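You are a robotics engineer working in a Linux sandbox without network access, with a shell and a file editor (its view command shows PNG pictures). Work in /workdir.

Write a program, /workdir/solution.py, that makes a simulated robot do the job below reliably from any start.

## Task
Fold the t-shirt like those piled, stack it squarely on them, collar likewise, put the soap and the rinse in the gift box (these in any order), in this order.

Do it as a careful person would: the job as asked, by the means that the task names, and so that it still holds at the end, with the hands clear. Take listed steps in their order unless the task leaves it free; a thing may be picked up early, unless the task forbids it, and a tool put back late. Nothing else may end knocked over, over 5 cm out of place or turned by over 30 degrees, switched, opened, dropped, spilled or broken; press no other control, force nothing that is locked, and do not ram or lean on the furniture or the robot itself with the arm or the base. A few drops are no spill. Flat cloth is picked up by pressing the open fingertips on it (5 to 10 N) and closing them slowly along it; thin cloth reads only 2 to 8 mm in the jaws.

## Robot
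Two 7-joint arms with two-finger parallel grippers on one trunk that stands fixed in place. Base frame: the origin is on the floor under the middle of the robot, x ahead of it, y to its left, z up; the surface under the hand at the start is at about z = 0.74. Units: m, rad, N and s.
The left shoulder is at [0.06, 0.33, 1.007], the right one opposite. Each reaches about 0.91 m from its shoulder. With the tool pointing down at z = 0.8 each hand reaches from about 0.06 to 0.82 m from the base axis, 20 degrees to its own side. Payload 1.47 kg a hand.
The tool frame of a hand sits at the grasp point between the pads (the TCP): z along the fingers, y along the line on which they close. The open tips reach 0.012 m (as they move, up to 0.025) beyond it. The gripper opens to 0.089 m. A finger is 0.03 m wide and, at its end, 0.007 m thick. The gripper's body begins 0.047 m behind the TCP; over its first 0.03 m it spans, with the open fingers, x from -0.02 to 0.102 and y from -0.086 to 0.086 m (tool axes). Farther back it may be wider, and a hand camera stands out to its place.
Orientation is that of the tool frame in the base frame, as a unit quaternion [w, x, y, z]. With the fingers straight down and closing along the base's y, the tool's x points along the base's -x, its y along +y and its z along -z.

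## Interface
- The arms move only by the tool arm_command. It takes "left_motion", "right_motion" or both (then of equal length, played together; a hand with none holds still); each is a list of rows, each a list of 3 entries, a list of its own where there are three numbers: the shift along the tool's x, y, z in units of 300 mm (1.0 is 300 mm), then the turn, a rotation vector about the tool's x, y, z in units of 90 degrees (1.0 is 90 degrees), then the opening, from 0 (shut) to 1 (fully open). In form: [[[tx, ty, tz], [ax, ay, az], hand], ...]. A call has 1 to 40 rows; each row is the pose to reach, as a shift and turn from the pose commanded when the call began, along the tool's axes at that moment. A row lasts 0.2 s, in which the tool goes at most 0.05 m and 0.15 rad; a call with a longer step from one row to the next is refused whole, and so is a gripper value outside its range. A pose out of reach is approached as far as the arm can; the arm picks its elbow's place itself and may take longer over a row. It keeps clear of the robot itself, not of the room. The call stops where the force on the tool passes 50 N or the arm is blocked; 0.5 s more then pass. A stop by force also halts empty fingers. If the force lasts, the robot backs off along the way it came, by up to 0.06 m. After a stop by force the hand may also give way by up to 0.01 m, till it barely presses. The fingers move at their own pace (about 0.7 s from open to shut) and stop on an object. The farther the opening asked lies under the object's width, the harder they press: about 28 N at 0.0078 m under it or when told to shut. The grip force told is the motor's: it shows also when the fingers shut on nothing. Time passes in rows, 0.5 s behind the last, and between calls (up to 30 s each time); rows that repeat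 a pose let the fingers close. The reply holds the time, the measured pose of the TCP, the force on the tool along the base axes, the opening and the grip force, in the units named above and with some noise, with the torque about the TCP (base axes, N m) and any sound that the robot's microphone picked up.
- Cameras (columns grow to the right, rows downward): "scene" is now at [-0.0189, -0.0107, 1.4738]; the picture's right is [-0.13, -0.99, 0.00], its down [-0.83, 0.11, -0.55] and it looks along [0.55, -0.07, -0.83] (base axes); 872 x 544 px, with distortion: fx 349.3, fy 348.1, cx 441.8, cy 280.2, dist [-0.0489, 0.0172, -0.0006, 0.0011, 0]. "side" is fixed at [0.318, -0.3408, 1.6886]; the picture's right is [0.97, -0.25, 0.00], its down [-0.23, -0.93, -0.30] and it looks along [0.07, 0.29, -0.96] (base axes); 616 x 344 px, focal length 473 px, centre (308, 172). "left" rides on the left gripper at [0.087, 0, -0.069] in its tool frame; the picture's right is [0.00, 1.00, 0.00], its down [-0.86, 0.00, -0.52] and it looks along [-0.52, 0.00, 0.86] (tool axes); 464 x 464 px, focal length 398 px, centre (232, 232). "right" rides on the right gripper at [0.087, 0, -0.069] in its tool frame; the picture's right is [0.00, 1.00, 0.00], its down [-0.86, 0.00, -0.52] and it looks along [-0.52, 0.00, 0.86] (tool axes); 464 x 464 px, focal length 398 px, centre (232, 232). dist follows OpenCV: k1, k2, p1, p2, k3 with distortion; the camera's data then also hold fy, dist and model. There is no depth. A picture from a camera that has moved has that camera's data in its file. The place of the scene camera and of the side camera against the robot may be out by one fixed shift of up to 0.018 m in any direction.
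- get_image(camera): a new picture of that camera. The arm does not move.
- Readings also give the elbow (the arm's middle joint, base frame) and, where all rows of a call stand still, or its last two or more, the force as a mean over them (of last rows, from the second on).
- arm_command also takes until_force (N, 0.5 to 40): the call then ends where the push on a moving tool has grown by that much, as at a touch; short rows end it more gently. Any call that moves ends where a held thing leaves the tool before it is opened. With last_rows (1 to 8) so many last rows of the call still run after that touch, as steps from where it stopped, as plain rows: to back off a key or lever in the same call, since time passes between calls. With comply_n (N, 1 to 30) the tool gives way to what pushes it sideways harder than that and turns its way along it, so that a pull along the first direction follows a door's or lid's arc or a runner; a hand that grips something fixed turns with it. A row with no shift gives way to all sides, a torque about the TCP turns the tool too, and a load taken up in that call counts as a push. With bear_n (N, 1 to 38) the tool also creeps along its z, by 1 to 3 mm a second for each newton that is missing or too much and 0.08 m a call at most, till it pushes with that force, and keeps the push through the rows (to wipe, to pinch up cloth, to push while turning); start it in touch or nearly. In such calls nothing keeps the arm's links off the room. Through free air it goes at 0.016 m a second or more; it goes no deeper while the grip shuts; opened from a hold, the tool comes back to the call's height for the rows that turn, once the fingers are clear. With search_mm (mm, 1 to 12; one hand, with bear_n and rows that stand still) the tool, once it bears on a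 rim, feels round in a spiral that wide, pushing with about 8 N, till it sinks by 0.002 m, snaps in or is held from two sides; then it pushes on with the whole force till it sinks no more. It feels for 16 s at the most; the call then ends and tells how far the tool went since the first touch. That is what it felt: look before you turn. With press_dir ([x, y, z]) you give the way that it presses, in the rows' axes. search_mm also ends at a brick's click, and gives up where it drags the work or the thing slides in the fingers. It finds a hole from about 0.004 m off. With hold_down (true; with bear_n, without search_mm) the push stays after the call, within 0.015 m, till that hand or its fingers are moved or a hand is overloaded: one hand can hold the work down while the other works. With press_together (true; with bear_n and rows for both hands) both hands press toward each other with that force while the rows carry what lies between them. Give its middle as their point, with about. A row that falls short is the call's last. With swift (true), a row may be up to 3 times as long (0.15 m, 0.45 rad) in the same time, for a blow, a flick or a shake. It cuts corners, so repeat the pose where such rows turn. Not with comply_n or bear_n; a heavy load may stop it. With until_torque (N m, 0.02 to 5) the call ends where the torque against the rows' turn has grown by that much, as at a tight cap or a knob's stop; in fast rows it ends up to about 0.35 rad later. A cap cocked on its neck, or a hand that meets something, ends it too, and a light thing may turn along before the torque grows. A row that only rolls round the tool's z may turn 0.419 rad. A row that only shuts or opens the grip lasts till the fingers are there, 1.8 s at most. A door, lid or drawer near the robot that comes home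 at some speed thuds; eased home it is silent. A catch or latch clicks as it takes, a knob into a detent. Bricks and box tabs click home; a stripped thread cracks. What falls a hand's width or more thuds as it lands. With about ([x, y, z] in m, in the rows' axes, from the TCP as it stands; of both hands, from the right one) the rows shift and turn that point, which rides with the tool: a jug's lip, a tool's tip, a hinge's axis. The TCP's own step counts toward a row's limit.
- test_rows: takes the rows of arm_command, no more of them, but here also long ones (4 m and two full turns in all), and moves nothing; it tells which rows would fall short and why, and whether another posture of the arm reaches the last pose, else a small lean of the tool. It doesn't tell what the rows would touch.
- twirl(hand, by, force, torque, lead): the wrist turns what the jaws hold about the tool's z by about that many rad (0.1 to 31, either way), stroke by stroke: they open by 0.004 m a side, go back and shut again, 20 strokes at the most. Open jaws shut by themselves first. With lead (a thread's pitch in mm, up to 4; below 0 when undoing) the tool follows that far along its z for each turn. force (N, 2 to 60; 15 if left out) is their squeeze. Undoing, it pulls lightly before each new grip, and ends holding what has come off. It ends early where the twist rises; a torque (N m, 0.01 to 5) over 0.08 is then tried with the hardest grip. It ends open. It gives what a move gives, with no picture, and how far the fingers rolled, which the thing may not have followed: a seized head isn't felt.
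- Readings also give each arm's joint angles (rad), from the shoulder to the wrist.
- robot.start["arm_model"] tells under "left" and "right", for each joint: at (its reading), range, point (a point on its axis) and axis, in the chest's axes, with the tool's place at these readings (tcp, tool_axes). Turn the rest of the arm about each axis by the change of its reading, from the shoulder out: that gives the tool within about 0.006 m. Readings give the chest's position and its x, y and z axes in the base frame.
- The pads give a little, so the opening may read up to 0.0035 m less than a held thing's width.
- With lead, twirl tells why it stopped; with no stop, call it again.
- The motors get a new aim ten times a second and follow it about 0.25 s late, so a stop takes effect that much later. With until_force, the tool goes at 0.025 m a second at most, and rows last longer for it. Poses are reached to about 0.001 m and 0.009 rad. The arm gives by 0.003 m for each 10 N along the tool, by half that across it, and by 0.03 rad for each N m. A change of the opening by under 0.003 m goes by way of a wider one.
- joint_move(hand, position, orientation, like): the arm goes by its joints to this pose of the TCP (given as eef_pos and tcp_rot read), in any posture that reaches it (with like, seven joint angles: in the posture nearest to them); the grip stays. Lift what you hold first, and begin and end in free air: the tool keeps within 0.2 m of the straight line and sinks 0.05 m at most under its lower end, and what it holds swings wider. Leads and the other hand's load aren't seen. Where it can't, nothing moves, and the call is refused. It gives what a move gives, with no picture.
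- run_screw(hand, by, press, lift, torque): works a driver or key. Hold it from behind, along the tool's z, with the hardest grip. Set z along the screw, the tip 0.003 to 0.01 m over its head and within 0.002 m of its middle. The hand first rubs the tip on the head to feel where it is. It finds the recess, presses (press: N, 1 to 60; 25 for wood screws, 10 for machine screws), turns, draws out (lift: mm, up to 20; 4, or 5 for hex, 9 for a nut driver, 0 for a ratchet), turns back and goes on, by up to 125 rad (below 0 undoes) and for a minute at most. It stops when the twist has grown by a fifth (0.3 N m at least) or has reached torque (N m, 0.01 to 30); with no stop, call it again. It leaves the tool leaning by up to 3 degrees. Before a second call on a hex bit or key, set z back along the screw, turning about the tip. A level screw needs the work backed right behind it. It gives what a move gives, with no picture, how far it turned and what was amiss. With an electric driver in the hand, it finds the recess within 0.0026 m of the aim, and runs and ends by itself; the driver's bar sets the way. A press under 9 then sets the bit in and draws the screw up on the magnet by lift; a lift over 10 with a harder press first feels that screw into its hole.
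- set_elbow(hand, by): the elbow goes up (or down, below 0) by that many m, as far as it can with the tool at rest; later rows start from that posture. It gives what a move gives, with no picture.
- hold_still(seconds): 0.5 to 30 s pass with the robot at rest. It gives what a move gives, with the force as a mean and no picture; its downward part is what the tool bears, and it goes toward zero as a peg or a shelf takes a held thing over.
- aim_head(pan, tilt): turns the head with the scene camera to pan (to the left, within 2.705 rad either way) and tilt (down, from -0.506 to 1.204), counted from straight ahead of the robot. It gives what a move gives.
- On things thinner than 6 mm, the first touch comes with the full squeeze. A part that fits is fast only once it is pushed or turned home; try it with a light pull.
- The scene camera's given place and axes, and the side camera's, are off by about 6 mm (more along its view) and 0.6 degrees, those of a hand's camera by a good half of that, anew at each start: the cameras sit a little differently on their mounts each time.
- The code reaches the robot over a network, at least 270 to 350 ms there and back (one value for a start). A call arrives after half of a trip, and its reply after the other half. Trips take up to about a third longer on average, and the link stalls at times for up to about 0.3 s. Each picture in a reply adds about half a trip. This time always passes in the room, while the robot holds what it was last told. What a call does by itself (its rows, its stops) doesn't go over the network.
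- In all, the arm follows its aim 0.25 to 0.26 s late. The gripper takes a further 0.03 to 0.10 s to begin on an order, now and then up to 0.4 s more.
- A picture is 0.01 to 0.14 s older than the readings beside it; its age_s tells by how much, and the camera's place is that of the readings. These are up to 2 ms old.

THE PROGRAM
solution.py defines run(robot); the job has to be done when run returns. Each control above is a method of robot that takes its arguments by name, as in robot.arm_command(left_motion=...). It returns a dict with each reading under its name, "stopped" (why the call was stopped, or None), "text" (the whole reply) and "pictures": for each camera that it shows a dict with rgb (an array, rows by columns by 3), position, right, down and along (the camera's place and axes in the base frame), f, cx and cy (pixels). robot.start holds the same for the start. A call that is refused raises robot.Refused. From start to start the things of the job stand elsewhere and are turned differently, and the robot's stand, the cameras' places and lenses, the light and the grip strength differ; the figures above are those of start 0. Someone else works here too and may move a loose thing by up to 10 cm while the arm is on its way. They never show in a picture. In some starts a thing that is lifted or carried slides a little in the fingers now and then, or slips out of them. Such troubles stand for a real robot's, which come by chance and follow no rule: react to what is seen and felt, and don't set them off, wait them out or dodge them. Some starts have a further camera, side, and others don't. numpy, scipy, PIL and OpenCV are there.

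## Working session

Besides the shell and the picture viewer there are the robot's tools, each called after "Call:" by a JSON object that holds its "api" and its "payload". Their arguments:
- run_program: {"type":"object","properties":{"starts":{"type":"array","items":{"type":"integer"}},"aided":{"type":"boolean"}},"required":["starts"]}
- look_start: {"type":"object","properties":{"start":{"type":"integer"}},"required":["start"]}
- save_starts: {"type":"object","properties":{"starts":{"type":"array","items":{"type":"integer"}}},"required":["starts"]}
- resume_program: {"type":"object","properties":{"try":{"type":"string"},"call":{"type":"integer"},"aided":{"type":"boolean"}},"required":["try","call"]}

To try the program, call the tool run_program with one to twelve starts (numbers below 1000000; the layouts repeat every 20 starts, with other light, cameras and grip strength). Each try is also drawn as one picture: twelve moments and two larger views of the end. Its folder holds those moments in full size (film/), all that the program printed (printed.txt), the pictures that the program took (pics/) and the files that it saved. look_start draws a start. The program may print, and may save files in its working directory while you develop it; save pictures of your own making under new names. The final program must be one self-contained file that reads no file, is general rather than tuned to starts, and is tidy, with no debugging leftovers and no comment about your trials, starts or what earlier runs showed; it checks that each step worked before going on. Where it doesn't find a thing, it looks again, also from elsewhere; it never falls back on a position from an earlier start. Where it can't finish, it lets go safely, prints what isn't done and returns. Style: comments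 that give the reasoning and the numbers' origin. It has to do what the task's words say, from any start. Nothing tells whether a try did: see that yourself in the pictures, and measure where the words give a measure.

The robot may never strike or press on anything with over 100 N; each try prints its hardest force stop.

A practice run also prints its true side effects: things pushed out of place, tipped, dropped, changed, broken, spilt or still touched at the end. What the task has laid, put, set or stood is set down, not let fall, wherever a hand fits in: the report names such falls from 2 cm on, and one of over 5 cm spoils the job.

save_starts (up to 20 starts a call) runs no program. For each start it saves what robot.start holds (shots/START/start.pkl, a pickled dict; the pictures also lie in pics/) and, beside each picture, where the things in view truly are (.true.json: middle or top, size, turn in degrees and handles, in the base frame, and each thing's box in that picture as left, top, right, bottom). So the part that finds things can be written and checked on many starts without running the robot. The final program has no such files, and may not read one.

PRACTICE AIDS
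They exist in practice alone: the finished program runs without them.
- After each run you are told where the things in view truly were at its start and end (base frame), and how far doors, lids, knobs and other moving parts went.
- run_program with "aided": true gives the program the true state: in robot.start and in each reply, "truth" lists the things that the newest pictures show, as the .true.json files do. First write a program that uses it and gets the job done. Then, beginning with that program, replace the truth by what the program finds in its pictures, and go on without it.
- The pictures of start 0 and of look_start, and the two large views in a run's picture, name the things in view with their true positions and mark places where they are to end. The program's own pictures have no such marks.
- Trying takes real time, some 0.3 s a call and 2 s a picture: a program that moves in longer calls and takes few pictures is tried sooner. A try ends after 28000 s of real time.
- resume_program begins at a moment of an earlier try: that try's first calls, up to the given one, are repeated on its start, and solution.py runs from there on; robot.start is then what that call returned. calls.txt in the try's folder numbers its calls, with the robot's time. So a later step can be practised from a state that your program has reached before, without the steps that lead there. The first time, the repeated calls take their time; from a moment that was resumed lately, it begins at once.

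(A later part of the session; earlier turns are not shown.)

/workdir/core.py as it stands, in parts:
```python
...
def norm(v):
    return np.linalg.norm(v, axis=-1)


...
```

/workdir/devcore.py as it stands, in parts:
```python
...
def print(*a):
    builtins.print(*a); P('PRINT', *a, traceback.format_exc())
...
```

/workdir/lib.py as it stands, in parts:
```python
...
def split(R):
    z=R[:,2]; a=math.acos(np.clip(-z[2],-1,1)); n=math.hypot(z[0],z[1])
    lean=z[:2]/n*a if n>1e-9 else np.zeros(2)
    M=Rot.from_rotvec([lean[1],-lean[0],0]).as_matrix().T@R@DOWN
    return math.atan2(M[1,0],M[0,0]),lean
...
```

```bash
cd /workdir; sed -n 238,300p runs/026_start496/log.txt | sed -E 's/ e=[0-9.]+ E=[-0-9.,]+//g; s/l:\[0.66, 0.42, 1.0\].*r:/r:/' | cut -c1-175;  sed -n 190,194p runs/026_start496/log.txt | sed -E 's/ e=[0-9.]+ E=[-0-9.,]+//g; s/l:\[0.66, 0.42, 1.0\].*r:/r:/' | cut -c1-215; sed -n 208,212p runs/026_start496/log.txt | sed -E 's/ e=[0-9.]+ E=[-0-9.,]+//g; s/l:\[0.66, 0.42, 1.0\].*r:/r:/' | cut -c1-215
```

```text
located soap Block([0.584, -0.3553],175.3,[0.062, 0.04],0.770)
c=0.56[ 1205s t=491.4] travel  r:[0.584, -0.355, 0.87] y=3.06 l=[0.0, -0.0] g=0.0626 F=[0.2, -0.1, -0.2]
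picked soap False
c=0.56[ 1210s t=496.3] travel  r:[0.45, -0.335, 0.935] y=3.14 l=[0.54, 0.0] g=0.0888 F=[-1.0, -0.5, 0.1]
located gift box Block([0.4751, -0.3349],180.0,[0.146, 0.12],0.784)
c=0.57[ 1212s t=497.9] travel  r:[0.484, -0.338, 0.935] y=3.14 l=[0.54, 0.0] g=0.0888 F=[-0.4, -0.1, 0.5]
located rinse Block([0.5101, -0.3379],90.0,[0.088, 0.036],0.785)
c=0.57[ 1213s t=500.5] travel  r:[0.557, -0.355, 0.935] y=3.14 l=[0.54, 0.0] g=0.0888 F=[0.2, -0.4, -0.7]
located soap Block([0.584, -0.3553],175.3,[0.062, 0.04],0.770)
c=0.56[ 1217s t=503.8] travel  r:[0.584, -0.355, 0.87] y=3.06 l=[0.0, -0.0] g=0.0618 F=[0.4, -0.6, -0.7]
picked soap False
c=0.56[ 1222s t=508.8] travel  r:[0.449, -0.335, 0.935] y=3.14 l=[0.54, 0.0] g=0.0884 F=[-0.5, 0.2, 1.1]
located gift box Block([0.4761, -0.3349],0.0,[0.146, 0.12],0.784)
c=0.57[ 1223s t=510.4] travel  r:[0.484, -0.338, 0.935] y=3.14 l=[0.54, 0.0] g=0.0884 F=[0.2, 0.5, -0.4]
located rinse Block([0.5096, -0.3379],90.0,[0.088, 0.036],0.785)
c=0.57[ 1225s t=513.0] travel  r:[0.557, -0.355, 0.935] y=3.14 l=[0.54, 0.0] g=0.0884 F=[0.6, 0.1, 0.0]
located soap Block([0.584, -0.3553],175.3,[0.062, 0.04],0.770)
c=0.56[ 1228s t=516.2] travel  r:[0.584, -0.355, 0.87] y=3.06 l=[0.0, -0.0] g=0.0622 F=[0.2, 0.3, 0.9]
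c=0.56[ 1233s t=520.7] pick  r:[0.584, -0.355, 0.778] y=3.06 l=[0.0, -0.0] g=0.0622 F=[0.8, 0.0, 0.8]
c=0.56[ 1235s t=524.0] feel_down STOP r:[0.584, -0.355, 0.745] y=3.06 l=[0.0, -0.0] g=0.0622 F=[-0.7, -0.1, -0.1]
   > stopped in row 12 (right hand): the force on the tool changed by as much as was asked; the commanded pose now lies on the row's line, as far along as the tool got
c=0.56[ 1236s t=525.1] pick  r:[0.584, -0.355, 0.753] y=3.06 l=[0.0, -0.0] g=0.0622 F=[-0.1, -0.4, -0.1]
c=0.56[ 1237s t=527.1] pick  r:[0.584, -0.355, 0.753] y=3.06 l=[0.0, -0.0] g=0.0400 F=[-0.5, -0.1, -0.3]
picked soap True
c=0.56[ 1240s t=530.2] carry  r:[0.448, -0.347, 0.807] y=3.14 l=[0.0, 0.0] g=0.0400 F=[-0.6, -0.1, -0.6]
box stays True
c=0.56[ 1245s t=535.0] feel_down STOP r:[0.449, -0.348, 0.757] y=3.14 l=[-0.0, -0.0] g=0.0400 F=[0.5, 0.6, -1.0]
   > stopped in row 17 (right hand): the force on the tool changed by as much as was asked; the commanded pose now lies on the row's line, as far along as the tool got
c=0.56[ 1246s t=536.2] withdraw  r:[0.449, -0.348, 0.757] y=3.14 l=[-0.0, -0.0] g=0.0501 F=[0.2, 0.2, -0.7]
c=0.56[ 1247s t=538.1] withdraw  r:[0.449, -0.348, 0.88] y=3.14 l=[-0.0, -0.0] g=0.0501 F=[0.4, 0.4, 1.0]
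c=0.57[ 1247s t=539.5] travel  r:[0.45, -0.335, 0.935] y=3.14 l=[0.54, 0.0] g=0.0890 F=[0.3, -0.2, 0.1]
located gift box Block([0.4741, -0.3349],180.0,[0.144, 0.12],0.784)
c=0.57[ 1249s t=541.9] travel  r:[0.483, -0.338, 0.935] y=3.14 l=[0.54, 0.0] g=0.0890 F=[1.1, 0.7, 0.1]
located rinse Block([0.5091, -0.3379],90.0,[0.088, 0.036],0.785)
c=0.57[ 1251s t=544.2] travel  r:[0.422, -0.347, 0.935] y=3.14 l=[0.54, 0.0] g=0.0890 F=[0.0, 0.0, -0.2]
located soap Block([0.4471, -0.3489],0.0,[0.062, 0.04],0.770)
c=0.57[ 1255s t=548.0] travel  r:[0.66, -0.42, 1.0] y=3.14 l=[0.0, 0.0] g=0.0890 F=[-0.2, -0.1, 1.0]
c=0.56[ 1142s t=408.1] carry STOP r:[0.562, -0.36, 0.805] y=2.93 l=[0.05, -0.03] g=0.0000 F=[0.8, -1.6, 0.1]
   > stopped in row 11 (right hand): the held thing left the tool; the commanded pose is now the measured one
c=0.56[ 1143s t=409.7] withdraw  r:[0.562, -0.36, 0.805] y=2.93 l=[0.05, -0.03] g=0.0498 F=[0.2, 0.1, -0.3]
c=0.56[ 1143s t=411.1] withdraw  r:[0.562, -0.36, 0.88] y=2.93 l=[0.05, -0.03] g=0.0498 F=[0.2, 0.4, -1.2]
c=0.56[ 1144s t=412.4] travel  r:[0.497, -0.34, 0.935] y=3.14 l=[0.54, 0.0] g=0.0886 F=[-0.5, 0.1, 0.2]
c=0.56[ 1166s t=438.8] carry STOP r:[0.514, -0.356, 0.805] y=3.11 l=[0.3, -0.02] g=0.0000 F=[0.4, 1.2, 0.0]
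   > stopped in row 7 (right hand): the held thing left the tool; the commanded pose is now the measured one
c=0.56[ 1167s t=440.3] withdraw  r:[0.514, -0.356, 0.805] y=3.11 l=[0.3, -0.02] g=0.0501 F=[-0.2, -0.3, 0.0]
c=0.56[ 1168s t=442.5] withdraw  r:[0.514, -0.356, 0.88] y=3.11 l=[0.3, -0.02] g=0.0501 F=[0.6, -0.3, -1.0]
c=0.57[ 1168s t=443.5] travel  r:[0.498, -0.339, 0.935] y=3.14 l=[0.54, 0.0] g=0.0887 F=[-0.2, 0.3, -1.1]
```

```bash
cd /workdir; python - <<'E'
import cv2,numpy as np,glob
fs=sorted(glob.glob('runs/026_start482/pics/*.png'))
print([f.split('/')[-1] for f in fs[14:50]])
E
cat runs/026_start482/calls.txt | sed -n 48,100p | cut -c1-80 | grep -i image; ls runs/026_start482/film
```

```text
['031_right.png', '034_right.png', '047_right.png', '050_right.png', '062_right.png', '065_right.png', '068_scene.png', '070_left.png', '089_left.png', '093_right.png', '110_left.png', '126_left.png', '143_left.png', '147_right.png', '163_left.png', '166_right.png', '181_left.png', '193_left.png', '205_left.png', '217_left.png', '219_left.png', '232_left.png', '244_left.png', '246_left.png', '248_left.png', '260_scene.png', '262_left.png', '265_right.png', '275_right.png', '277_right.png', '279_right.png', '281_right.png', '284_right.png', '286_right.png', '288_right.png', '294_right.png']
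49 90.5 s get_image
51 92.2 s get_image
54 96.6 s get_image
56 100.4 s get_image
70 144.3 s get_image
73 149.8 s get_image
86 185.3 s get_image
99 244.9 s get_image
00_0s.png
01_22s.png
02_62s.png
03_86s.png
04_128s.png
05_163s.png
06_251s.png
07_315s.png
08_440s.png
09_553s.png
10_698s.png
11_740s.png
```

```bash
cd /workdir; python - <<'E'
import glob,re,numpy as np
for f in sorted(glob.glob('runs/0[12]*_start*/log.txt')):
    last=None;carried=False;slip=0
    for l in open(f):
        if 'carry_box' in l or 'move_box' in l: carried=True
        if 'held thing left' in l: slip+=1
        m=re.match(r'located gift box Block\(\[([-0-9.]+), ([-0-9.]+)\]',l)
        if m:
            p=np.array([float(m[1]),float(m[2])])
            if last is not None and not carried and np.linalg.norm(p-last)>0.012: print(f.split('/')[1],'box',(p-last).round(3),'slips',slip)
            last=p;carried=False;slip=0
E
```

```text
011_start269 box [-0.009 -0.063] slips 0
011_start271 box [-0.071 -0.134] slips 0
011_start282 box [-0.002 -0.053] slips 0
011_start297 box [ 0.    -0.085] slips 0
011_start314 box [-0.01  -0.128] slips 0
012_start349 box [-0.01  -0.061] slips 0
012_start349 box [0.01  0.058] slips 0
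012_start377 box [-0.001 -0.086] slips 0
013_start382 box [ 0.002 -0.051] slips 0
013_start382 box [0.   0.05] slips 0
013_start394 box [-0.003 -0.131] slips 0
013_start394 box [-0.004  0.139] slips 0
013_start411 box [-0.05  -0.135] slips 0
013_start411 box [0.048 0.137] slips 0
016_start422 box [ 0.001 -0.058] slips 0
016_start429 box [ 0.001 -0.061] slips 0
021_start442 box [-0.    -0.055] slips 0
021_start442 box [0.   0.05] slips 0
021_start449 box [ 0.001 -0.063] slips 0
021_start449 box [-0.001  0.062] slips 0
021_start451 box [-0.061 -0.14 ] slips 0
021_start451 box [0.062 0.138] slips 0
021_start454 box [ 0.002 -0.12 ] slips 0
021_start454 box [0.002 0.119] slips 0
021_start454 box [-0.003  0.019] slips 0
021_start457 box [ 0.002 -0.074] slips 0
021_start457 box [-0.002  0.07 ] slips 0
025_start462 box [-0.002 -0.06 ] slips 0
025_start462 box [0.001 0.061] slips 0
025_start464 box [ 0.   -0.05] slips 0
025_start464 box [-0.001  0.052] slips 0
025_start474 box [ 0.005 -0.119] slips 0
025_start474 box [ 0.012 -0.001] slips 0
025_start474 box [-0.012  0.118] slips 0
025_start475 box [0.003 0.014] slips 0
025_start479 box [0.001 0.015] slips 0
026_start484 box [0.003 0.012] slips 1
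026_start489 box [ 0.009 -0.026] slips 0
026_start496 box [-0.05   0.005] slips 1
```

```bash
cd /workdir; python - <<'E'
import cv2,numpy as np
ims=[cv2.resize(cv2.imread(f'runs/026_start482/pics/{n}.png'),(464,464)) for n in ('089_left','093_right','110_left','126_left')]
a=cv2.imread('runs/026_start482/film/05_163s.png'); b=cv2.imread('runs/026_start482/film/04_128s.png')
cv2.imwrite('v/a.png',np.hstack(ims))
E
```

```text
(no output)
```

View /workdir/v/a.png

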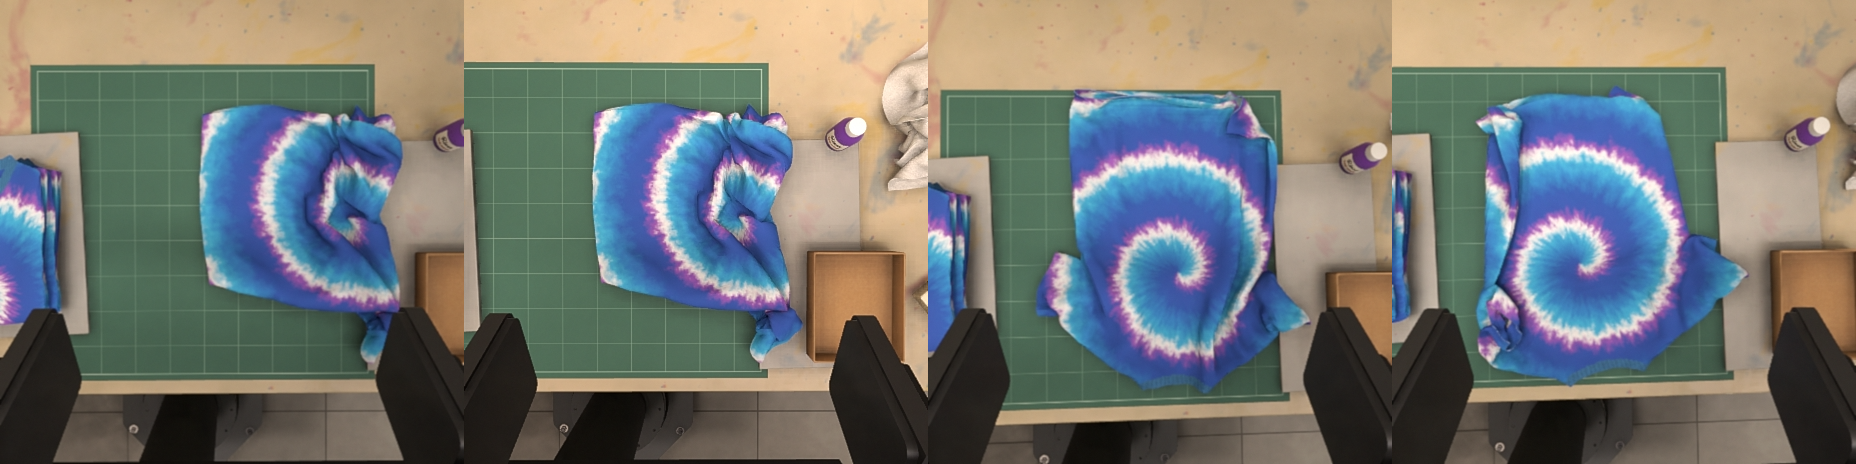

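```bash
cd /workdir; cat src/b_arms.py
```

```text
# ---------------------------------------------------------------- the arms

# Link lengths, from the joint axes in the robot's arm model.
UPPER_ARM, FOREARM, WRIST_OFFSET, WRIST_TO_TCP = 0.298, 0.351, 0.076, 0.247
# From shoulder to wrist: cramped below the first, sluggish beyond the second, all but straight at the third.
MIN_STRETCH, MAX_STRETCH, FULL_STRETCH = 0.24, 0.625, 0.64
# The last joint's range to either side, less a margin.
YAW_RANGE = 2.7
# Heights of the fingertips: in flight they clear the bottle and the pile (0.08), before a pinch the cloth's wrinkles.
HOVER, LOW_HOVER = 0.115, 0.05
# The least room between the arms, and the cost that marks a plan as unusable.
NEAREST, IMPOSSIBLE = 0.008, 1000
# Balls that cover an arm: 2 fingertips, 2 finger links, 2 for the gripper, 2 for its camera, wrist, forearm, upper arm.
RADII = np.array([.016, .016, .022, .022, .052, .05, .028, .02, .058, .058, .05, .05, .055, .06, .065, .06])


def attitude(yaw, lean):
    """Tool axes for fingers that point down, are turned by yaw and then swung toward lean (a vector in rad)."""
    lean = np.asarray(lean, float)
    swing = np.stack([lean[..., 1], -lean[..., 0], 0 * lean[..., 0]], -1)
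    return (Rotation.from_rotvec(swing) * Rotation.from_rotvec([0, 0, yaw])).as_matrix() @ np.diag([-1., 1., -1.])


def easy_yaw(hand, point):
    """The yaw in the middle of the wrist's range: the camera is on the side away from the shoulder."""
    return heading(point[:2] - SHOULDER[hand][:2]) + math.pi


def tip_reach(gap):
    """How far the fingertips stand beyond the TCP: an arc through the stated 0.012 open and 0.025 at most."""
    return math.sqrt(0.055 ** 2 - (gap / 2 - 0.0087) ** 2) - 0.030


def arm_shape(hand, tip, yaw, leans, gap):
    """For each lean, the middles of the balls that cover the arm with its elbow up, and its stretch."""
    axes, w = attitude(yaw, leans), gap / 2
    tool = np.array([(0, w, .008), (0, -w, .008), (0, w + .025, -.055), (0, -w - .025, -.055), (0, 0, -.1),
                     (0, 0, -.17), (.087, 0, -.075), (.06, 0, -.11), (0, 0, -WRIST_TO_TCP)]) - [0, 0, TIP]
    tool = tip + np.einsum('nij,bj->nbi', axes, tool)
    z, out = axes[:, :, 2], tool[:, -1] - SHOULDER[hand]
    wrist = out - WRIST_OFFSET * unit(out - z * (out * z).sum(1, keepdims=True))
    stretch, line = norm(wrist), unit(wrist)
    a = np.clip((UPPER_ARM ** 2 - FOREARM ** 2 + stretch ** 2) / (2 * stretch), -UPPER_ARM, UPPER_ARM)
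    elbow = line * a[:, None] + unit([0, 0, 1] - line * line[:, 2:]) * np.sqrt(UPPER_ARM ** 2 - a ** 2)[:, None]
    links = [wrist + s * (elbow - wrist) for s in np.linspace(0, 1, 6)] + [0.6 * elbow]
    return np.concatenate([tool, SHOULDER[hand] + np.stack(links, 1)], 1), stretch


def passage(states):
    """For both hands' states over time: how near the arms come, and the worst overreach of arm or wrist."""
    balls, overreach = [], 0
    for hand in HANDS:
        shapes = [arm_shape(hand, s[:3], s[3], s[None, 4:6], s[6]) for s in states[hand]]
        balls.append(np.concatenate([shape for shape, _ in shapes]))
        overreach = max([overreach] + [stretch[0] - FULL_STRETCH for _, stretch in shapes]
                        + [0.1 * (abs(s[3] - easy_yaw(hand, s)) - YAW_RANGE) for s in states[hand]])
    return (norm(balls[0][:, :, None] - balls[1][:, None]) - RADII[:, None] - RADII).min(), overreach


# Costs only rank plans. Their unit is a lean of 1 rad in free air; 5 mm too little room weighs as much.

def twist(hand, tip, yaw):
    """The cost of a wrist that is turned far from its middle."""
    off = abs(yaw - easy_yaw(hand, tip))
    return 0.05 * off + 30 * max(off - YAW_RANGE, 0)


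def strain(hand, tip, yaw, leans, gap, blocks):
    """The arm's balls for each lean, and the cost of being overstretched, cramped or too near to things."""
    balls, stretch = arm_shape(hand, tip, yaw, leans, gap)
    room = (balls[:, 2:, 2] - TABLE - RADII[2:]).min(1)
    for block in blocks:
        room = np.minimum(room, (block.clearance(balls[:, 2:]) - RADII[2:]).min(1))
    return balls, (400 * np.maximum(stretch - MAX_STRETCH, 0) + 50 * np.maximum(MIN_STRETCH - stretch, 0)
                   + 200 * np.maximum(0.012 - room, 0) + IMPOSSIBLE * ((stretch > FULL_STRETCH) | (room < -0.01)))


class Stop:
    """Where a pair of fingertips is to be, and the heading of their closing line."""

    def __init__(self, point, closing, pinch=False, gap=0.005, tilt=0.0):
        self.point, self.closing, self.pinch, self.gap, self.tilt = np.array(point, float), closing, pinch, gap, tilt

    def leans(self, hand):
        if self.pinch:
            # Both fingertips must touch, so the hand may only swing about the closing line. A tilt lifts the finger ahead.
            return np.outer(np.linspace(-0.36, 0.36, 13), left_of(along(self.closing))) + self.tilt * along(self.closing)
        # Cloth hangs from a hand at any slant, which gives reach and lets the wrists spread while the tips are close.
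        ring = np.array([along(easy_yaw(hand, self.point) + a) for a in np.arange(12) * math.pi / 6])
        return np.vstack([[0, 0]] + [r * ring for r in (0.15, 0.3, 0.45, 0.6, 0.8, 1.0, 1.25)])

    def postures(self, hand, yaw, blocks):
        """The best leans, the arm's balls with them (for a pinch also where it hovers), and their costs."""
        leans = self.leans(hand)
        balls, cost = strain(hand, self.point, yaw, leans, self.gap, blocks)
        cost += (8 if self.pinch else 1) * norm(leans) ** 2
        keep = np.argsort(cost)[:40]
        above = [arm_shape(hand, self.point + [0, 0, LOW_HOVER], yaw, leans[keep], self.gap)[0]] if self.pinch else []
        return leans[keep], [balls[keep]] + above, cost[keep]


def crowding(balls, other_balls):
    """The cost of the arms' nearness, for each posture of one arm against each of the other."""
    apart = np.min([(cdist(a.reshape(-1, 3), b.reshape(-1, 3)).reshape(a.shape[:2] + b.shape[:2])
                     - RADII[:, None, None] - RADII).min((1, 3)) for a, b in zip(balls, other_balls)], 0)
    return 200 * np.maximum(0.025 - apart, 0) + IMPOSSIBLE * (apart < NEAREST)


def wrist_turns(hand, track, blocks):
    """The fingers close alike after each half turn. Yields (cost, yaws, postures) for those that the wrist allows."""
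    for k in range(-3, 6):
        yaws = [stop.closing - math.pi / 2 + k * math.pi for stop in track]
        cost = max(twist(hand, stop.point, yaw) for stop, yaw in zip(track, yaws))
        if cost < 3:
            yield cost, yaws, [stop.postures(hand, yaw, blocks) for stop, yaw in zip(track, yaws)]


def plan(tracks, blocks, hands=None):
    """Chooses hand, wrist turn and leans for one or two tracks of Stops that are passed together.

    Returns (cost, ways, hands); a way maps each hand to its goal for Arms.move."""
    plans = [(math.inf, None, None)]
    for order in [hands] if hands else itertools.permutations(HANDS, len(tracks)):
        for choice in itertools.product(*[wrist_turns(hand, track, blocks) for hand, track in zip(order, tracks)]):
            turn_costs, yaws, postures = zip(*choice)
            total, ways = sum(turn_costs), []
            for i, at_stop in enumerate(zip(*postures)):
                leans, balls, costs = zip(*at_stop)
                cost = costs[0] if len(tracks) == 1 else costs[0][:, None] + costs[1] + crowding(*balls)
                best = np.unravel_index(np.argmin(cost), cost.shape)
                total += cost[best]
                ways.append({hand: dict(p=tracks[k][i].point, yaw=yaws[k][i], lean=leans[k][best[k]])
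                             for k, hand in enumerate(order)})
            if len(tracks) == 2 and total < IMPOSSIBLE:
                # The arms must also stay apart between the Stops.
                stops = {h: np.array([[*way[h]['p'], way[h]['yaw'], *way[h]['lean'], 0.005] for way in ways]) for h in HANDS}
                between = {h: np.concatenate(np.linspace(s[:-1], s[1:], 5)[1:-1]) for h, s in stops.items()}
                total += IMPOSSIBLE * (passage(between)[0] < NEAREST)
            plans.append((total, ways, tuple(order)))
    return cheapest(plans)


def each(hands, **wish):
    """The way that asks the same of all these hands."""
    return {hand: dict(wish) for hand in hands}


def amended(way, z=None, **wish):
    """The way with other wishes, and at another height if one is given."""
    return {hand: {**goal, 'p': goal['p'] if z is None else xyz(goal['p'], z), **wish} for hand, goal in way.items()}


class Arms:
    """Moves the hands. A hand's state is [shut tips' x, y, z, yaw, lean x, lean y, gap], as last commanded.

    The yaw counts whole turns, so that it tells how far the wrist is wound up."""

    def __init__(self, robot):
        self.robot, self.reply, self.state = robot, robot.start, {}
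        for hand in HANDS:
            roll = self.reply[hand + '_joint angles'][6] * (1 if hand == 'left' else -1)
            yaw = easy_yaw(hand, np.array(self.reply[hand + '_eef_pos'])) + roll
            self.state[hand] = np.array([0, 0, 0, yaw, 0, 0, min(self.gap(hand), FULL_GAP)])
            self.adopt(hand)

    def gap(self, hand):
        return self.reply[hand + '_finger_gap']

    def force(self, hand):
        return np.array(self.reply[hand + '_contact_force'])

    def tip(self, hand):
        return self.state[hand][:3].copy()

    def upper_arm_roll(self, hand):
        return abs(self.reply[hand + '_joint angles'][2])

    def adopt(self, hand):
        """Takes the measured pose as the commanded one, after a call that chose its own end."""
        axes = Rotation.from_quat(np.roll(self.reply[hand + '_tcp_rot'], -1)).as_matrix()
        lean = unit(axes[:2, 2]) * math.acos(np.clip(-axes[2, 2], -1, 1))
        turn = axes.T @ attitude(0, lean)
        state = self.state[hand]
        state[3] += wrap(math.atan2(turn[1, 0], turn[0, 0]) - state[3])
        state[:3], state[4:6] = self.reply[hand + '_eef_pos'] + TIP * axes[:, 2], lean

    @staticmethod
    def tcp(state):
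        axes = attitude(state[3], state[4:6])
        return state[:3] - TIP * axes[:, 2], axes

    def rows(self, ways, step=0.045, swift=False):
        """The states that both hands pass, row by row, from the present ones on.

        A way maps hands to any of p, z, by, yaw, lean and gap; it may also set its own step or least number of rows."""
        # A little under what the robot takes in one row.
        longest, turn = (0.14, 0.36) if swift else (0.048, 0.14)
        rows = {hand: [self.state[hand]] for hand in HANDS}
        for way in ways:
            goals, count = {}, way.get('rows', 1)
            for hand in HANDS:
                start, wish = rows[hand][-1], way.get(hand, {})
                goal = goals[hand] = start.copy()
                for key, at in (('p', slice(0, 3)), ('z', 2), ('yaw', 3), ('lean', slice(4, 6)), ('gap', 6)):
                    goal[at] = wish.get(key, goal[at])
                goal[:3] += wish.get('by', 0)
                change = goal - start
                shift, swing = norm(change[:3]), norm(change[4:6])
                count = max(count, math.ceil(shift / way.get('step', step)), math.ceil((shift + TIP * swing) / longest),
                            math.ceil((abs(change[3]) + swing) / turn))
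            for hand in HANDS:
                rows[hand] += list(np.linspace(rows[hand][-1], goals[hand], count + 1)[1:])
        return rows

    def hazard(self, ways):
        """By how much the arms would come nearer than 0.02 m to each other on these ways, or overreach."""
        apart, overreach = passage({hand: rows[1:] for hand, rows in self.rows(ways).items()})
        return max(0.02 - apart, 0) + overreach

    def motion(self, hand, states):
        """The states as rows of arm_command: in the tool's present axes, in units of 0.3 m and 90 degrees."""
        origin, axes = self.tcp(self.state[hand])
        return [[(axes.T @ (place - origin) / 0.3).tolist(),
                 (Rotation.from_matrix(axes.T @ turned).as_rotvec() / (math.pi / 2)).tolist(),
                 float(np.clip(state[6] / FULL_GAP, 0, 1))] for state in states for place, turned in [self.tcp(state)]]

    def move(self, *ways, step=0.045, **options):
        """Plays the ways in turn and tells whether they ran to their end."""
        hands = [hand for hand in HANDS if any(hand in way for way in ways)]
        rows = self.rows(ways, step, options.get('swift'))
        if options.keys() <= {'swift'} and passage(rows)[0] < 0:
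            # Where the arms might touch, they creep and stop at a light push.
            rows, options = self.rows(ways, step), dict(until_force=8)
        pressing = 'bear_n' in options
        for first in range(1, len(rows[hands[0]]), 40):
            states = {hand: rows[hand][first:first + 40] for hand in hands}
            self.reply = self.robot.arm_command(**{h + '_motion': self.motion(h, states[h]) for h in hands}, **options)
            self.state.update({hand: states[hand][-1] for hand in hands})
            # No load here bends the arm by 0.012 m, so a hand that far off was out of reach or held up.
            short = not pressing and any(norm(self.tcp(self.state[h])[0] - self.reply[h + '_eef_pos']) > 0.012 for h in hands)
            if self.reply['stopped'] or short or pressing:
                for hand in hands:
                    self.adopt(hand)
            if self.reply['stopped'] or short:
                return False
        return True

    def unwind(self, hand):
        """Brings the elbow back up and the joints near their middles if it can, with the tool ending where it is."""
        place, axes = self.tcp(self.state[hand])
        orientation = np.roll(Rotation.from_matrix(axes).as_quat(), 1)
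        try:
            self.reply = self.robot.joint_move(hand=hand, position=place.tolist(), orientation=orientation.tolist(),
                                               like=[0, 0.2, 0, 1.5, 0, 1.3, 0])
        except self.robot.Refused:
            return
        self.adopt(hand)

    def let_go_safely(self):
        """Lowers the shut hands until what they hold bears, and only then opens them."""
        shut = [hand for hand in HANDS if self.state[hand][6] == 0]
        if shut:
            self.move(each(shut, z=TABLE + 0.005), step=0.005, until_force=3)
            self.move({hand: dict(gap=self.gap(hand) + 0.02) for hand in shut})
```

```bash
cd /workdir; python - <<'E'
import cv2,numpy as np
names=('143_left','147_right','163_left','166_right','181_left','193_left','205_left','217_left')
ims=[cv2.putText(cv2.resize(cv2.imread(f'runs/026_start482/pics/{n}.png'),(360,360)),n,(5,20),0,0.6,(0,255,255),2) for n in names]
cv2.imwrite('v/a.png',np.vstack([np.hstack(ims[:4]),np.hstack(ims[4:])]))
E
sed -n 136,215p runs/026_start482/log.txt | grep -v travel | sed -E 's/ e=[0-9.]+ E=[-0-9.,]+//g' | cut -c1-200
```

```text
view 5 [ 0.531 -0.239]
fit Pose([0.5005, -0.2609],189.4,1,misfit 0.414) 0.089572 ready False 1 
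c=0.03[ 1043s t=355.4] touch  l:[0.379, -0.115, 0.75] y=3.13 l=[0.18, -0.0] g=0.0404 F=[0.7, -0.4, 0.0] r:[0.628, -0.107, 0.75] y=3.22 l=[0.0, 0.0] g=0.0398 F=[0.4, 0.5, 0.8]
c=0.04[ 1055s t=357.7] pinch  l:[0.382, -0.117, 0.744] y=3.14 l=[0.18, -0.01] g=0.0026 F=[0.3, 0.0, 5.8] r:[0.63, -0.11, 0.743] y=3.22 l=[0.01, -0.01] g=0.0026 F=[0.0, 0.1, 6.6]
c=0.03[ 1080s t=363.1] hang_and_lay  l:[0.229, -0.027, 1.21] y=1.57 l=[0.0, 0.0] g=0.0026 F=[0.6, 0.2, 0.2] r:[0.229, -0.276, 1.21] y=1.57 l=[0.0, 0.0] g=0.0026 F=[-1.0, -0.6, -0.5]
c=0.08[ 1085s t=364.9] hang_and_lay STOP l:[0.229, -0.011, 1.208] y=1.57 l=[-0.0, 0.01] g=0.0026 F=[-0.9, -1.7, 0.2] r:[0.232, -0.292, 1.208] y=1.58 l=[-0.01, 0.0] g=0.0026 F=[-0.8, 1.7, -0.9]
   > stopped in row 1 (right hand): the force on the tool changed by as much as was asked; the commanded pose now lies on the row's line, as far along as the tool got
c=0.11[ 1102s t=370.1] hang_and_lay  l:[0.749, -0.016, 0.75] y=1.57 l=[0.27, -0.13] g=0.0026 F=[-0.1, -1.2, 0.3] r:[0.749, -0.288, 0.75] y=1.57 l=[0.0, 0.0] g=0.0026 F=[0.5, 0.6, -0.5]
c=0.12[ 1107s t=372.9] sweep_off  l:[0.789, -0.016, 0.785] y=1.57 l=[0.41, -0.19] g=0.0277 F=[0.1, 0.2, 0.4] r:[0.789, -0.288, 0.785] y=1.57 l=[0.13, -0.07] g=0.0276 F=[-0.6, -0.1, 0.6]
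hem [ [[0.628, -0.107], [0.379, -0.115]] True
view 6 [ 0.569 -0.152]
fit Pose([0.5126, -0.1582],183.0,1,misfit 0.019) 0.143572 ready True 2 [array([-0.187,  0.035]), array([0.224, 0.064])]
flat Pose([0.5126, -0.1582],183.0,1,misfit 0.019) 
   u: {-0.24: [-164.0, 159.0], -0.18: [-161.0, 162.0], -0.12: [-160.0, 163.0], -0.06: [-163.0, 162.0], 0: [-183.0, 205.0], 0.06: [-213.0, 224.0], 0.11: [-191.0, 180.0]} 
   v: {-0.14: [-256.0, 137.0], -0.07: [-256.0, 167.0], 0: [-259.0, 159.0], 0.07: [-261.0, 171.0], 0.14: [-270.0, 135.0]}
rims [-0.187  0.035] 0.116
c=0.56[ 1120s t=391.1] touch  l:[0.66, 0.42, 1.0] y=3.14 l=[0.0, 0.0] g=0.0887 F=[-0.6, -1.4, -0.1] r:[0.753, -0.296, 0.75] y=3.19 l=[-0.0, 0.04] g=0.0402 F=[-0.3, 0.0, -0.6]
c=0.56[ 1126s t=393.3] pinch  l:[0.66, 0.42, 1.0] y=3.14 l=[0.0, 0.0] g=0.0887 F=[-0.3, -1.0, 0.1] r:[0.751, -0.298, 0.742] y=3.19 l=[0.0, 0.05] g=0.0031 F=[-0.1, 1.3, 5.3]
c=0.45[ 1135s t=396.1] fold_over  l:[0.66, 0.42, 1.0] y=3.14 l=[0.0, 0.0] g=0.0887 F=[-0.3, 0.4, -0.1] r:[0.747, -0.187, 0.752] y=3.19 l=[0.14, -0.05] g=0.0031 F=[-0.1, -1.1, 1.5]
c=0.41[ 1141s t=398.1] sweep_off  l:[0.66, 0.42, 1.0] y=3.14 l=[0.0, 0.0] g=0.0887 F=[0.5, 0.6, -0.6] r:[0.745, -0.147, 0.785] y=3.19 l=[0.14, -0.04] g=0.0280 F=[-0.1, 0.1, 0.1]
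view 7 [ 0.555 -0.155]
rims [-0.185  0.02 ] 0.116
c=0.56[ 1153s t=415.4] touch STOP l:[0.66, 0.42, 1.0] y=3.14 l=[0.0, 0.0] g=0.0887 F=[0.2, 0.6, -0.7] r:[0.502, -0.331, 0.752] y=3.19 l=[-0.0, 0.04] g=0.0402 F=[0.9, 1.1, 2.5]
   > stopped in row 1 (right hand): the force on the tool changed by as much as was asked; the commanded pose now lies on the row's line, as far along as the tool got
c=0.56[ 1179s t=422.3] pinch  l:[0.66, 0.42, 1.0] y=3.14 l=[0.0, 0.0] g=0.0887 F=[0.0, -0.6, -0.1] r:[0.503, -0.331, 0.753] y=3.19 l=[-0.0, 0.04] g=0.0063 F=[0.3, -0.3, 6.0]
c=0.48[ 1184s t=424.1] fold_over  l:[0.66, 0.42, 1.0] y=3.14 l=[0.0, 0.0] g=0.0887 F=[0.0, -0.1, -0.1] r:[0.494, -0.179, 0.752] y=3.19 l=[0.0, 0.0] g=0.0063 F=[0.1, 0.2, 2.5]
c=0.44[ 1190s t=425.7] sweep_off  l:[0.66, 0.42, 1.0] y=3.14 l=[0.0, 0.0] g=0.0887 F=[-0.1, 0.5, -0.5] r:[0.492, -0.139, 0.785] y=3.19 l=[0.0, 0.0] g=0.0285 F=[-0.5, 0.2, 0.4]
view 8 [ 0.566 -0.149]
side Pose([0.5126, -0.1582],183.0,1,misfit 0.019) 
   u: {-0.24: [-93.0, 151.0], -0.18: [-102.0, 154.0], -0.12: [-103.0, 155.0], -0.06: [-100.0, 157.0], 0: [-97.0, 200.0], 0.06: [-92.0, 225.0], 0.11: [-89.0, 163.0]} 
   v: {-0.14: [-227.0, 14.0], -0.07: [-271.0, 160.0], 0: [-272.0, 152.0], 0.07: [-275.0, 162.0], 0.14: [-279.0, 126.0]}
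rims [0.228 0.071] 0.122
c=0.27[ 1203s t=444.6] touch  l:[0.66, 0.42, 1.0] y=3.14 l=[0.0, 0.0] g=0.0887 F=[0.2, 1.0, -0.4] r:[0.76, -0.009, 0.75] y=3.17 l=[0.36, -0.04] g=0.0398 F=[-1.5, -0.2, 0.8]
c=0.28[ 1208s t=446.8] pinch  l:[0.66, 0.42, 1.0] y=3.14 l=[0.0, 0.0] g=0.0887 F=[-0.3, -0.1, 1.1] r:[0.761, -0.008, 0.747] y=3.17 l=[0.36, -0.03] g=0.0036 F=[-0.9, -1.9, 5.2]
c=0.28[ 1218s t=450.4] fold_over  l:[0.66, 0.42, 1.0] y=3.14 l=[0.0, 0.0] g=0.0887 F=[-0.2, 0.6, -0.8] r:[0.763, -0.103, 0.752] y=3.17 l=[0.14, 0.05] g=0.0036 F=[0.3, 1.1, 2.6]
c=0.39[ 1224s t=453.0] sweep_off  l:[0.66, 0.42, 1.0] y=3.14 l=[0.0, 0.0] g=0.0887 F=[-0.1, -0.8, -0.5] r:[0.764, -0.143, 0.785] y=3.17 l=[0.14, -0.04] g=0.0283 F=[0.1, -0.3, 0.2]
view 9 [ 0.564 -0.096]
rims [0.23 0.02] 0.122
view 10 [ 0.575 -0.087]
rims [0.229 0.02 ] 0.13
c=0.25[ 1238s t=474.4] touch STOP l:[0.66, 0.42, 1.0] y=3.14 l=[0.0, 0.0] g=0.0887 F=[-0.2, 0.1, 0.2] r:[0.495, 0.053, 0.749] y=3.17 l=[-0.0, -0.05] g=0.0394 F=[-0.6, -0.6, -1.1]
   > stopped in row 1 (right hand): the force on the tool changed by as much as was asked; the commanded pose now lies on the row's line, as far along as the tool got
c=0.25[ 1263s t=481.0] pinch  l:[0.66, 0.42, 1.0] y=3.14 l=[0.0, 0.0] g=0.0887 F=[-0.7, -0.3, 0.3] r:[0.496, 0.052, 0.743] y=3.17 l=[0.0, -0.05] g=0.0041 F=[0.2, -1.1, 6.2]
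c=0.26[ 1275s t=483.9] fold_over  l:[0.66, 0.42, 1.0] y=3.14 l=[0.0, 0.0] g=0.0887 F=[-0.5, 0.0, 0.8] r:[0.502, -0.177, 0.752] y=3.17 l=[0.0, 0.0] g=0.0041 F=[-0.6, 1.9, 7.3]
c=0.47[ 1287s t=487.1] sweep_off  l:[0.66, 0.42, 1.0] y=3.14 l=[0.0, 0.0] g=0.0887 F=[0.1, -0.1, 0.1] r:[0.503, -0.217, 0.785] y=3.17 l=[0.0, 0.0] g=0.0280 F=[1.0, 0.1, -0.7]
```

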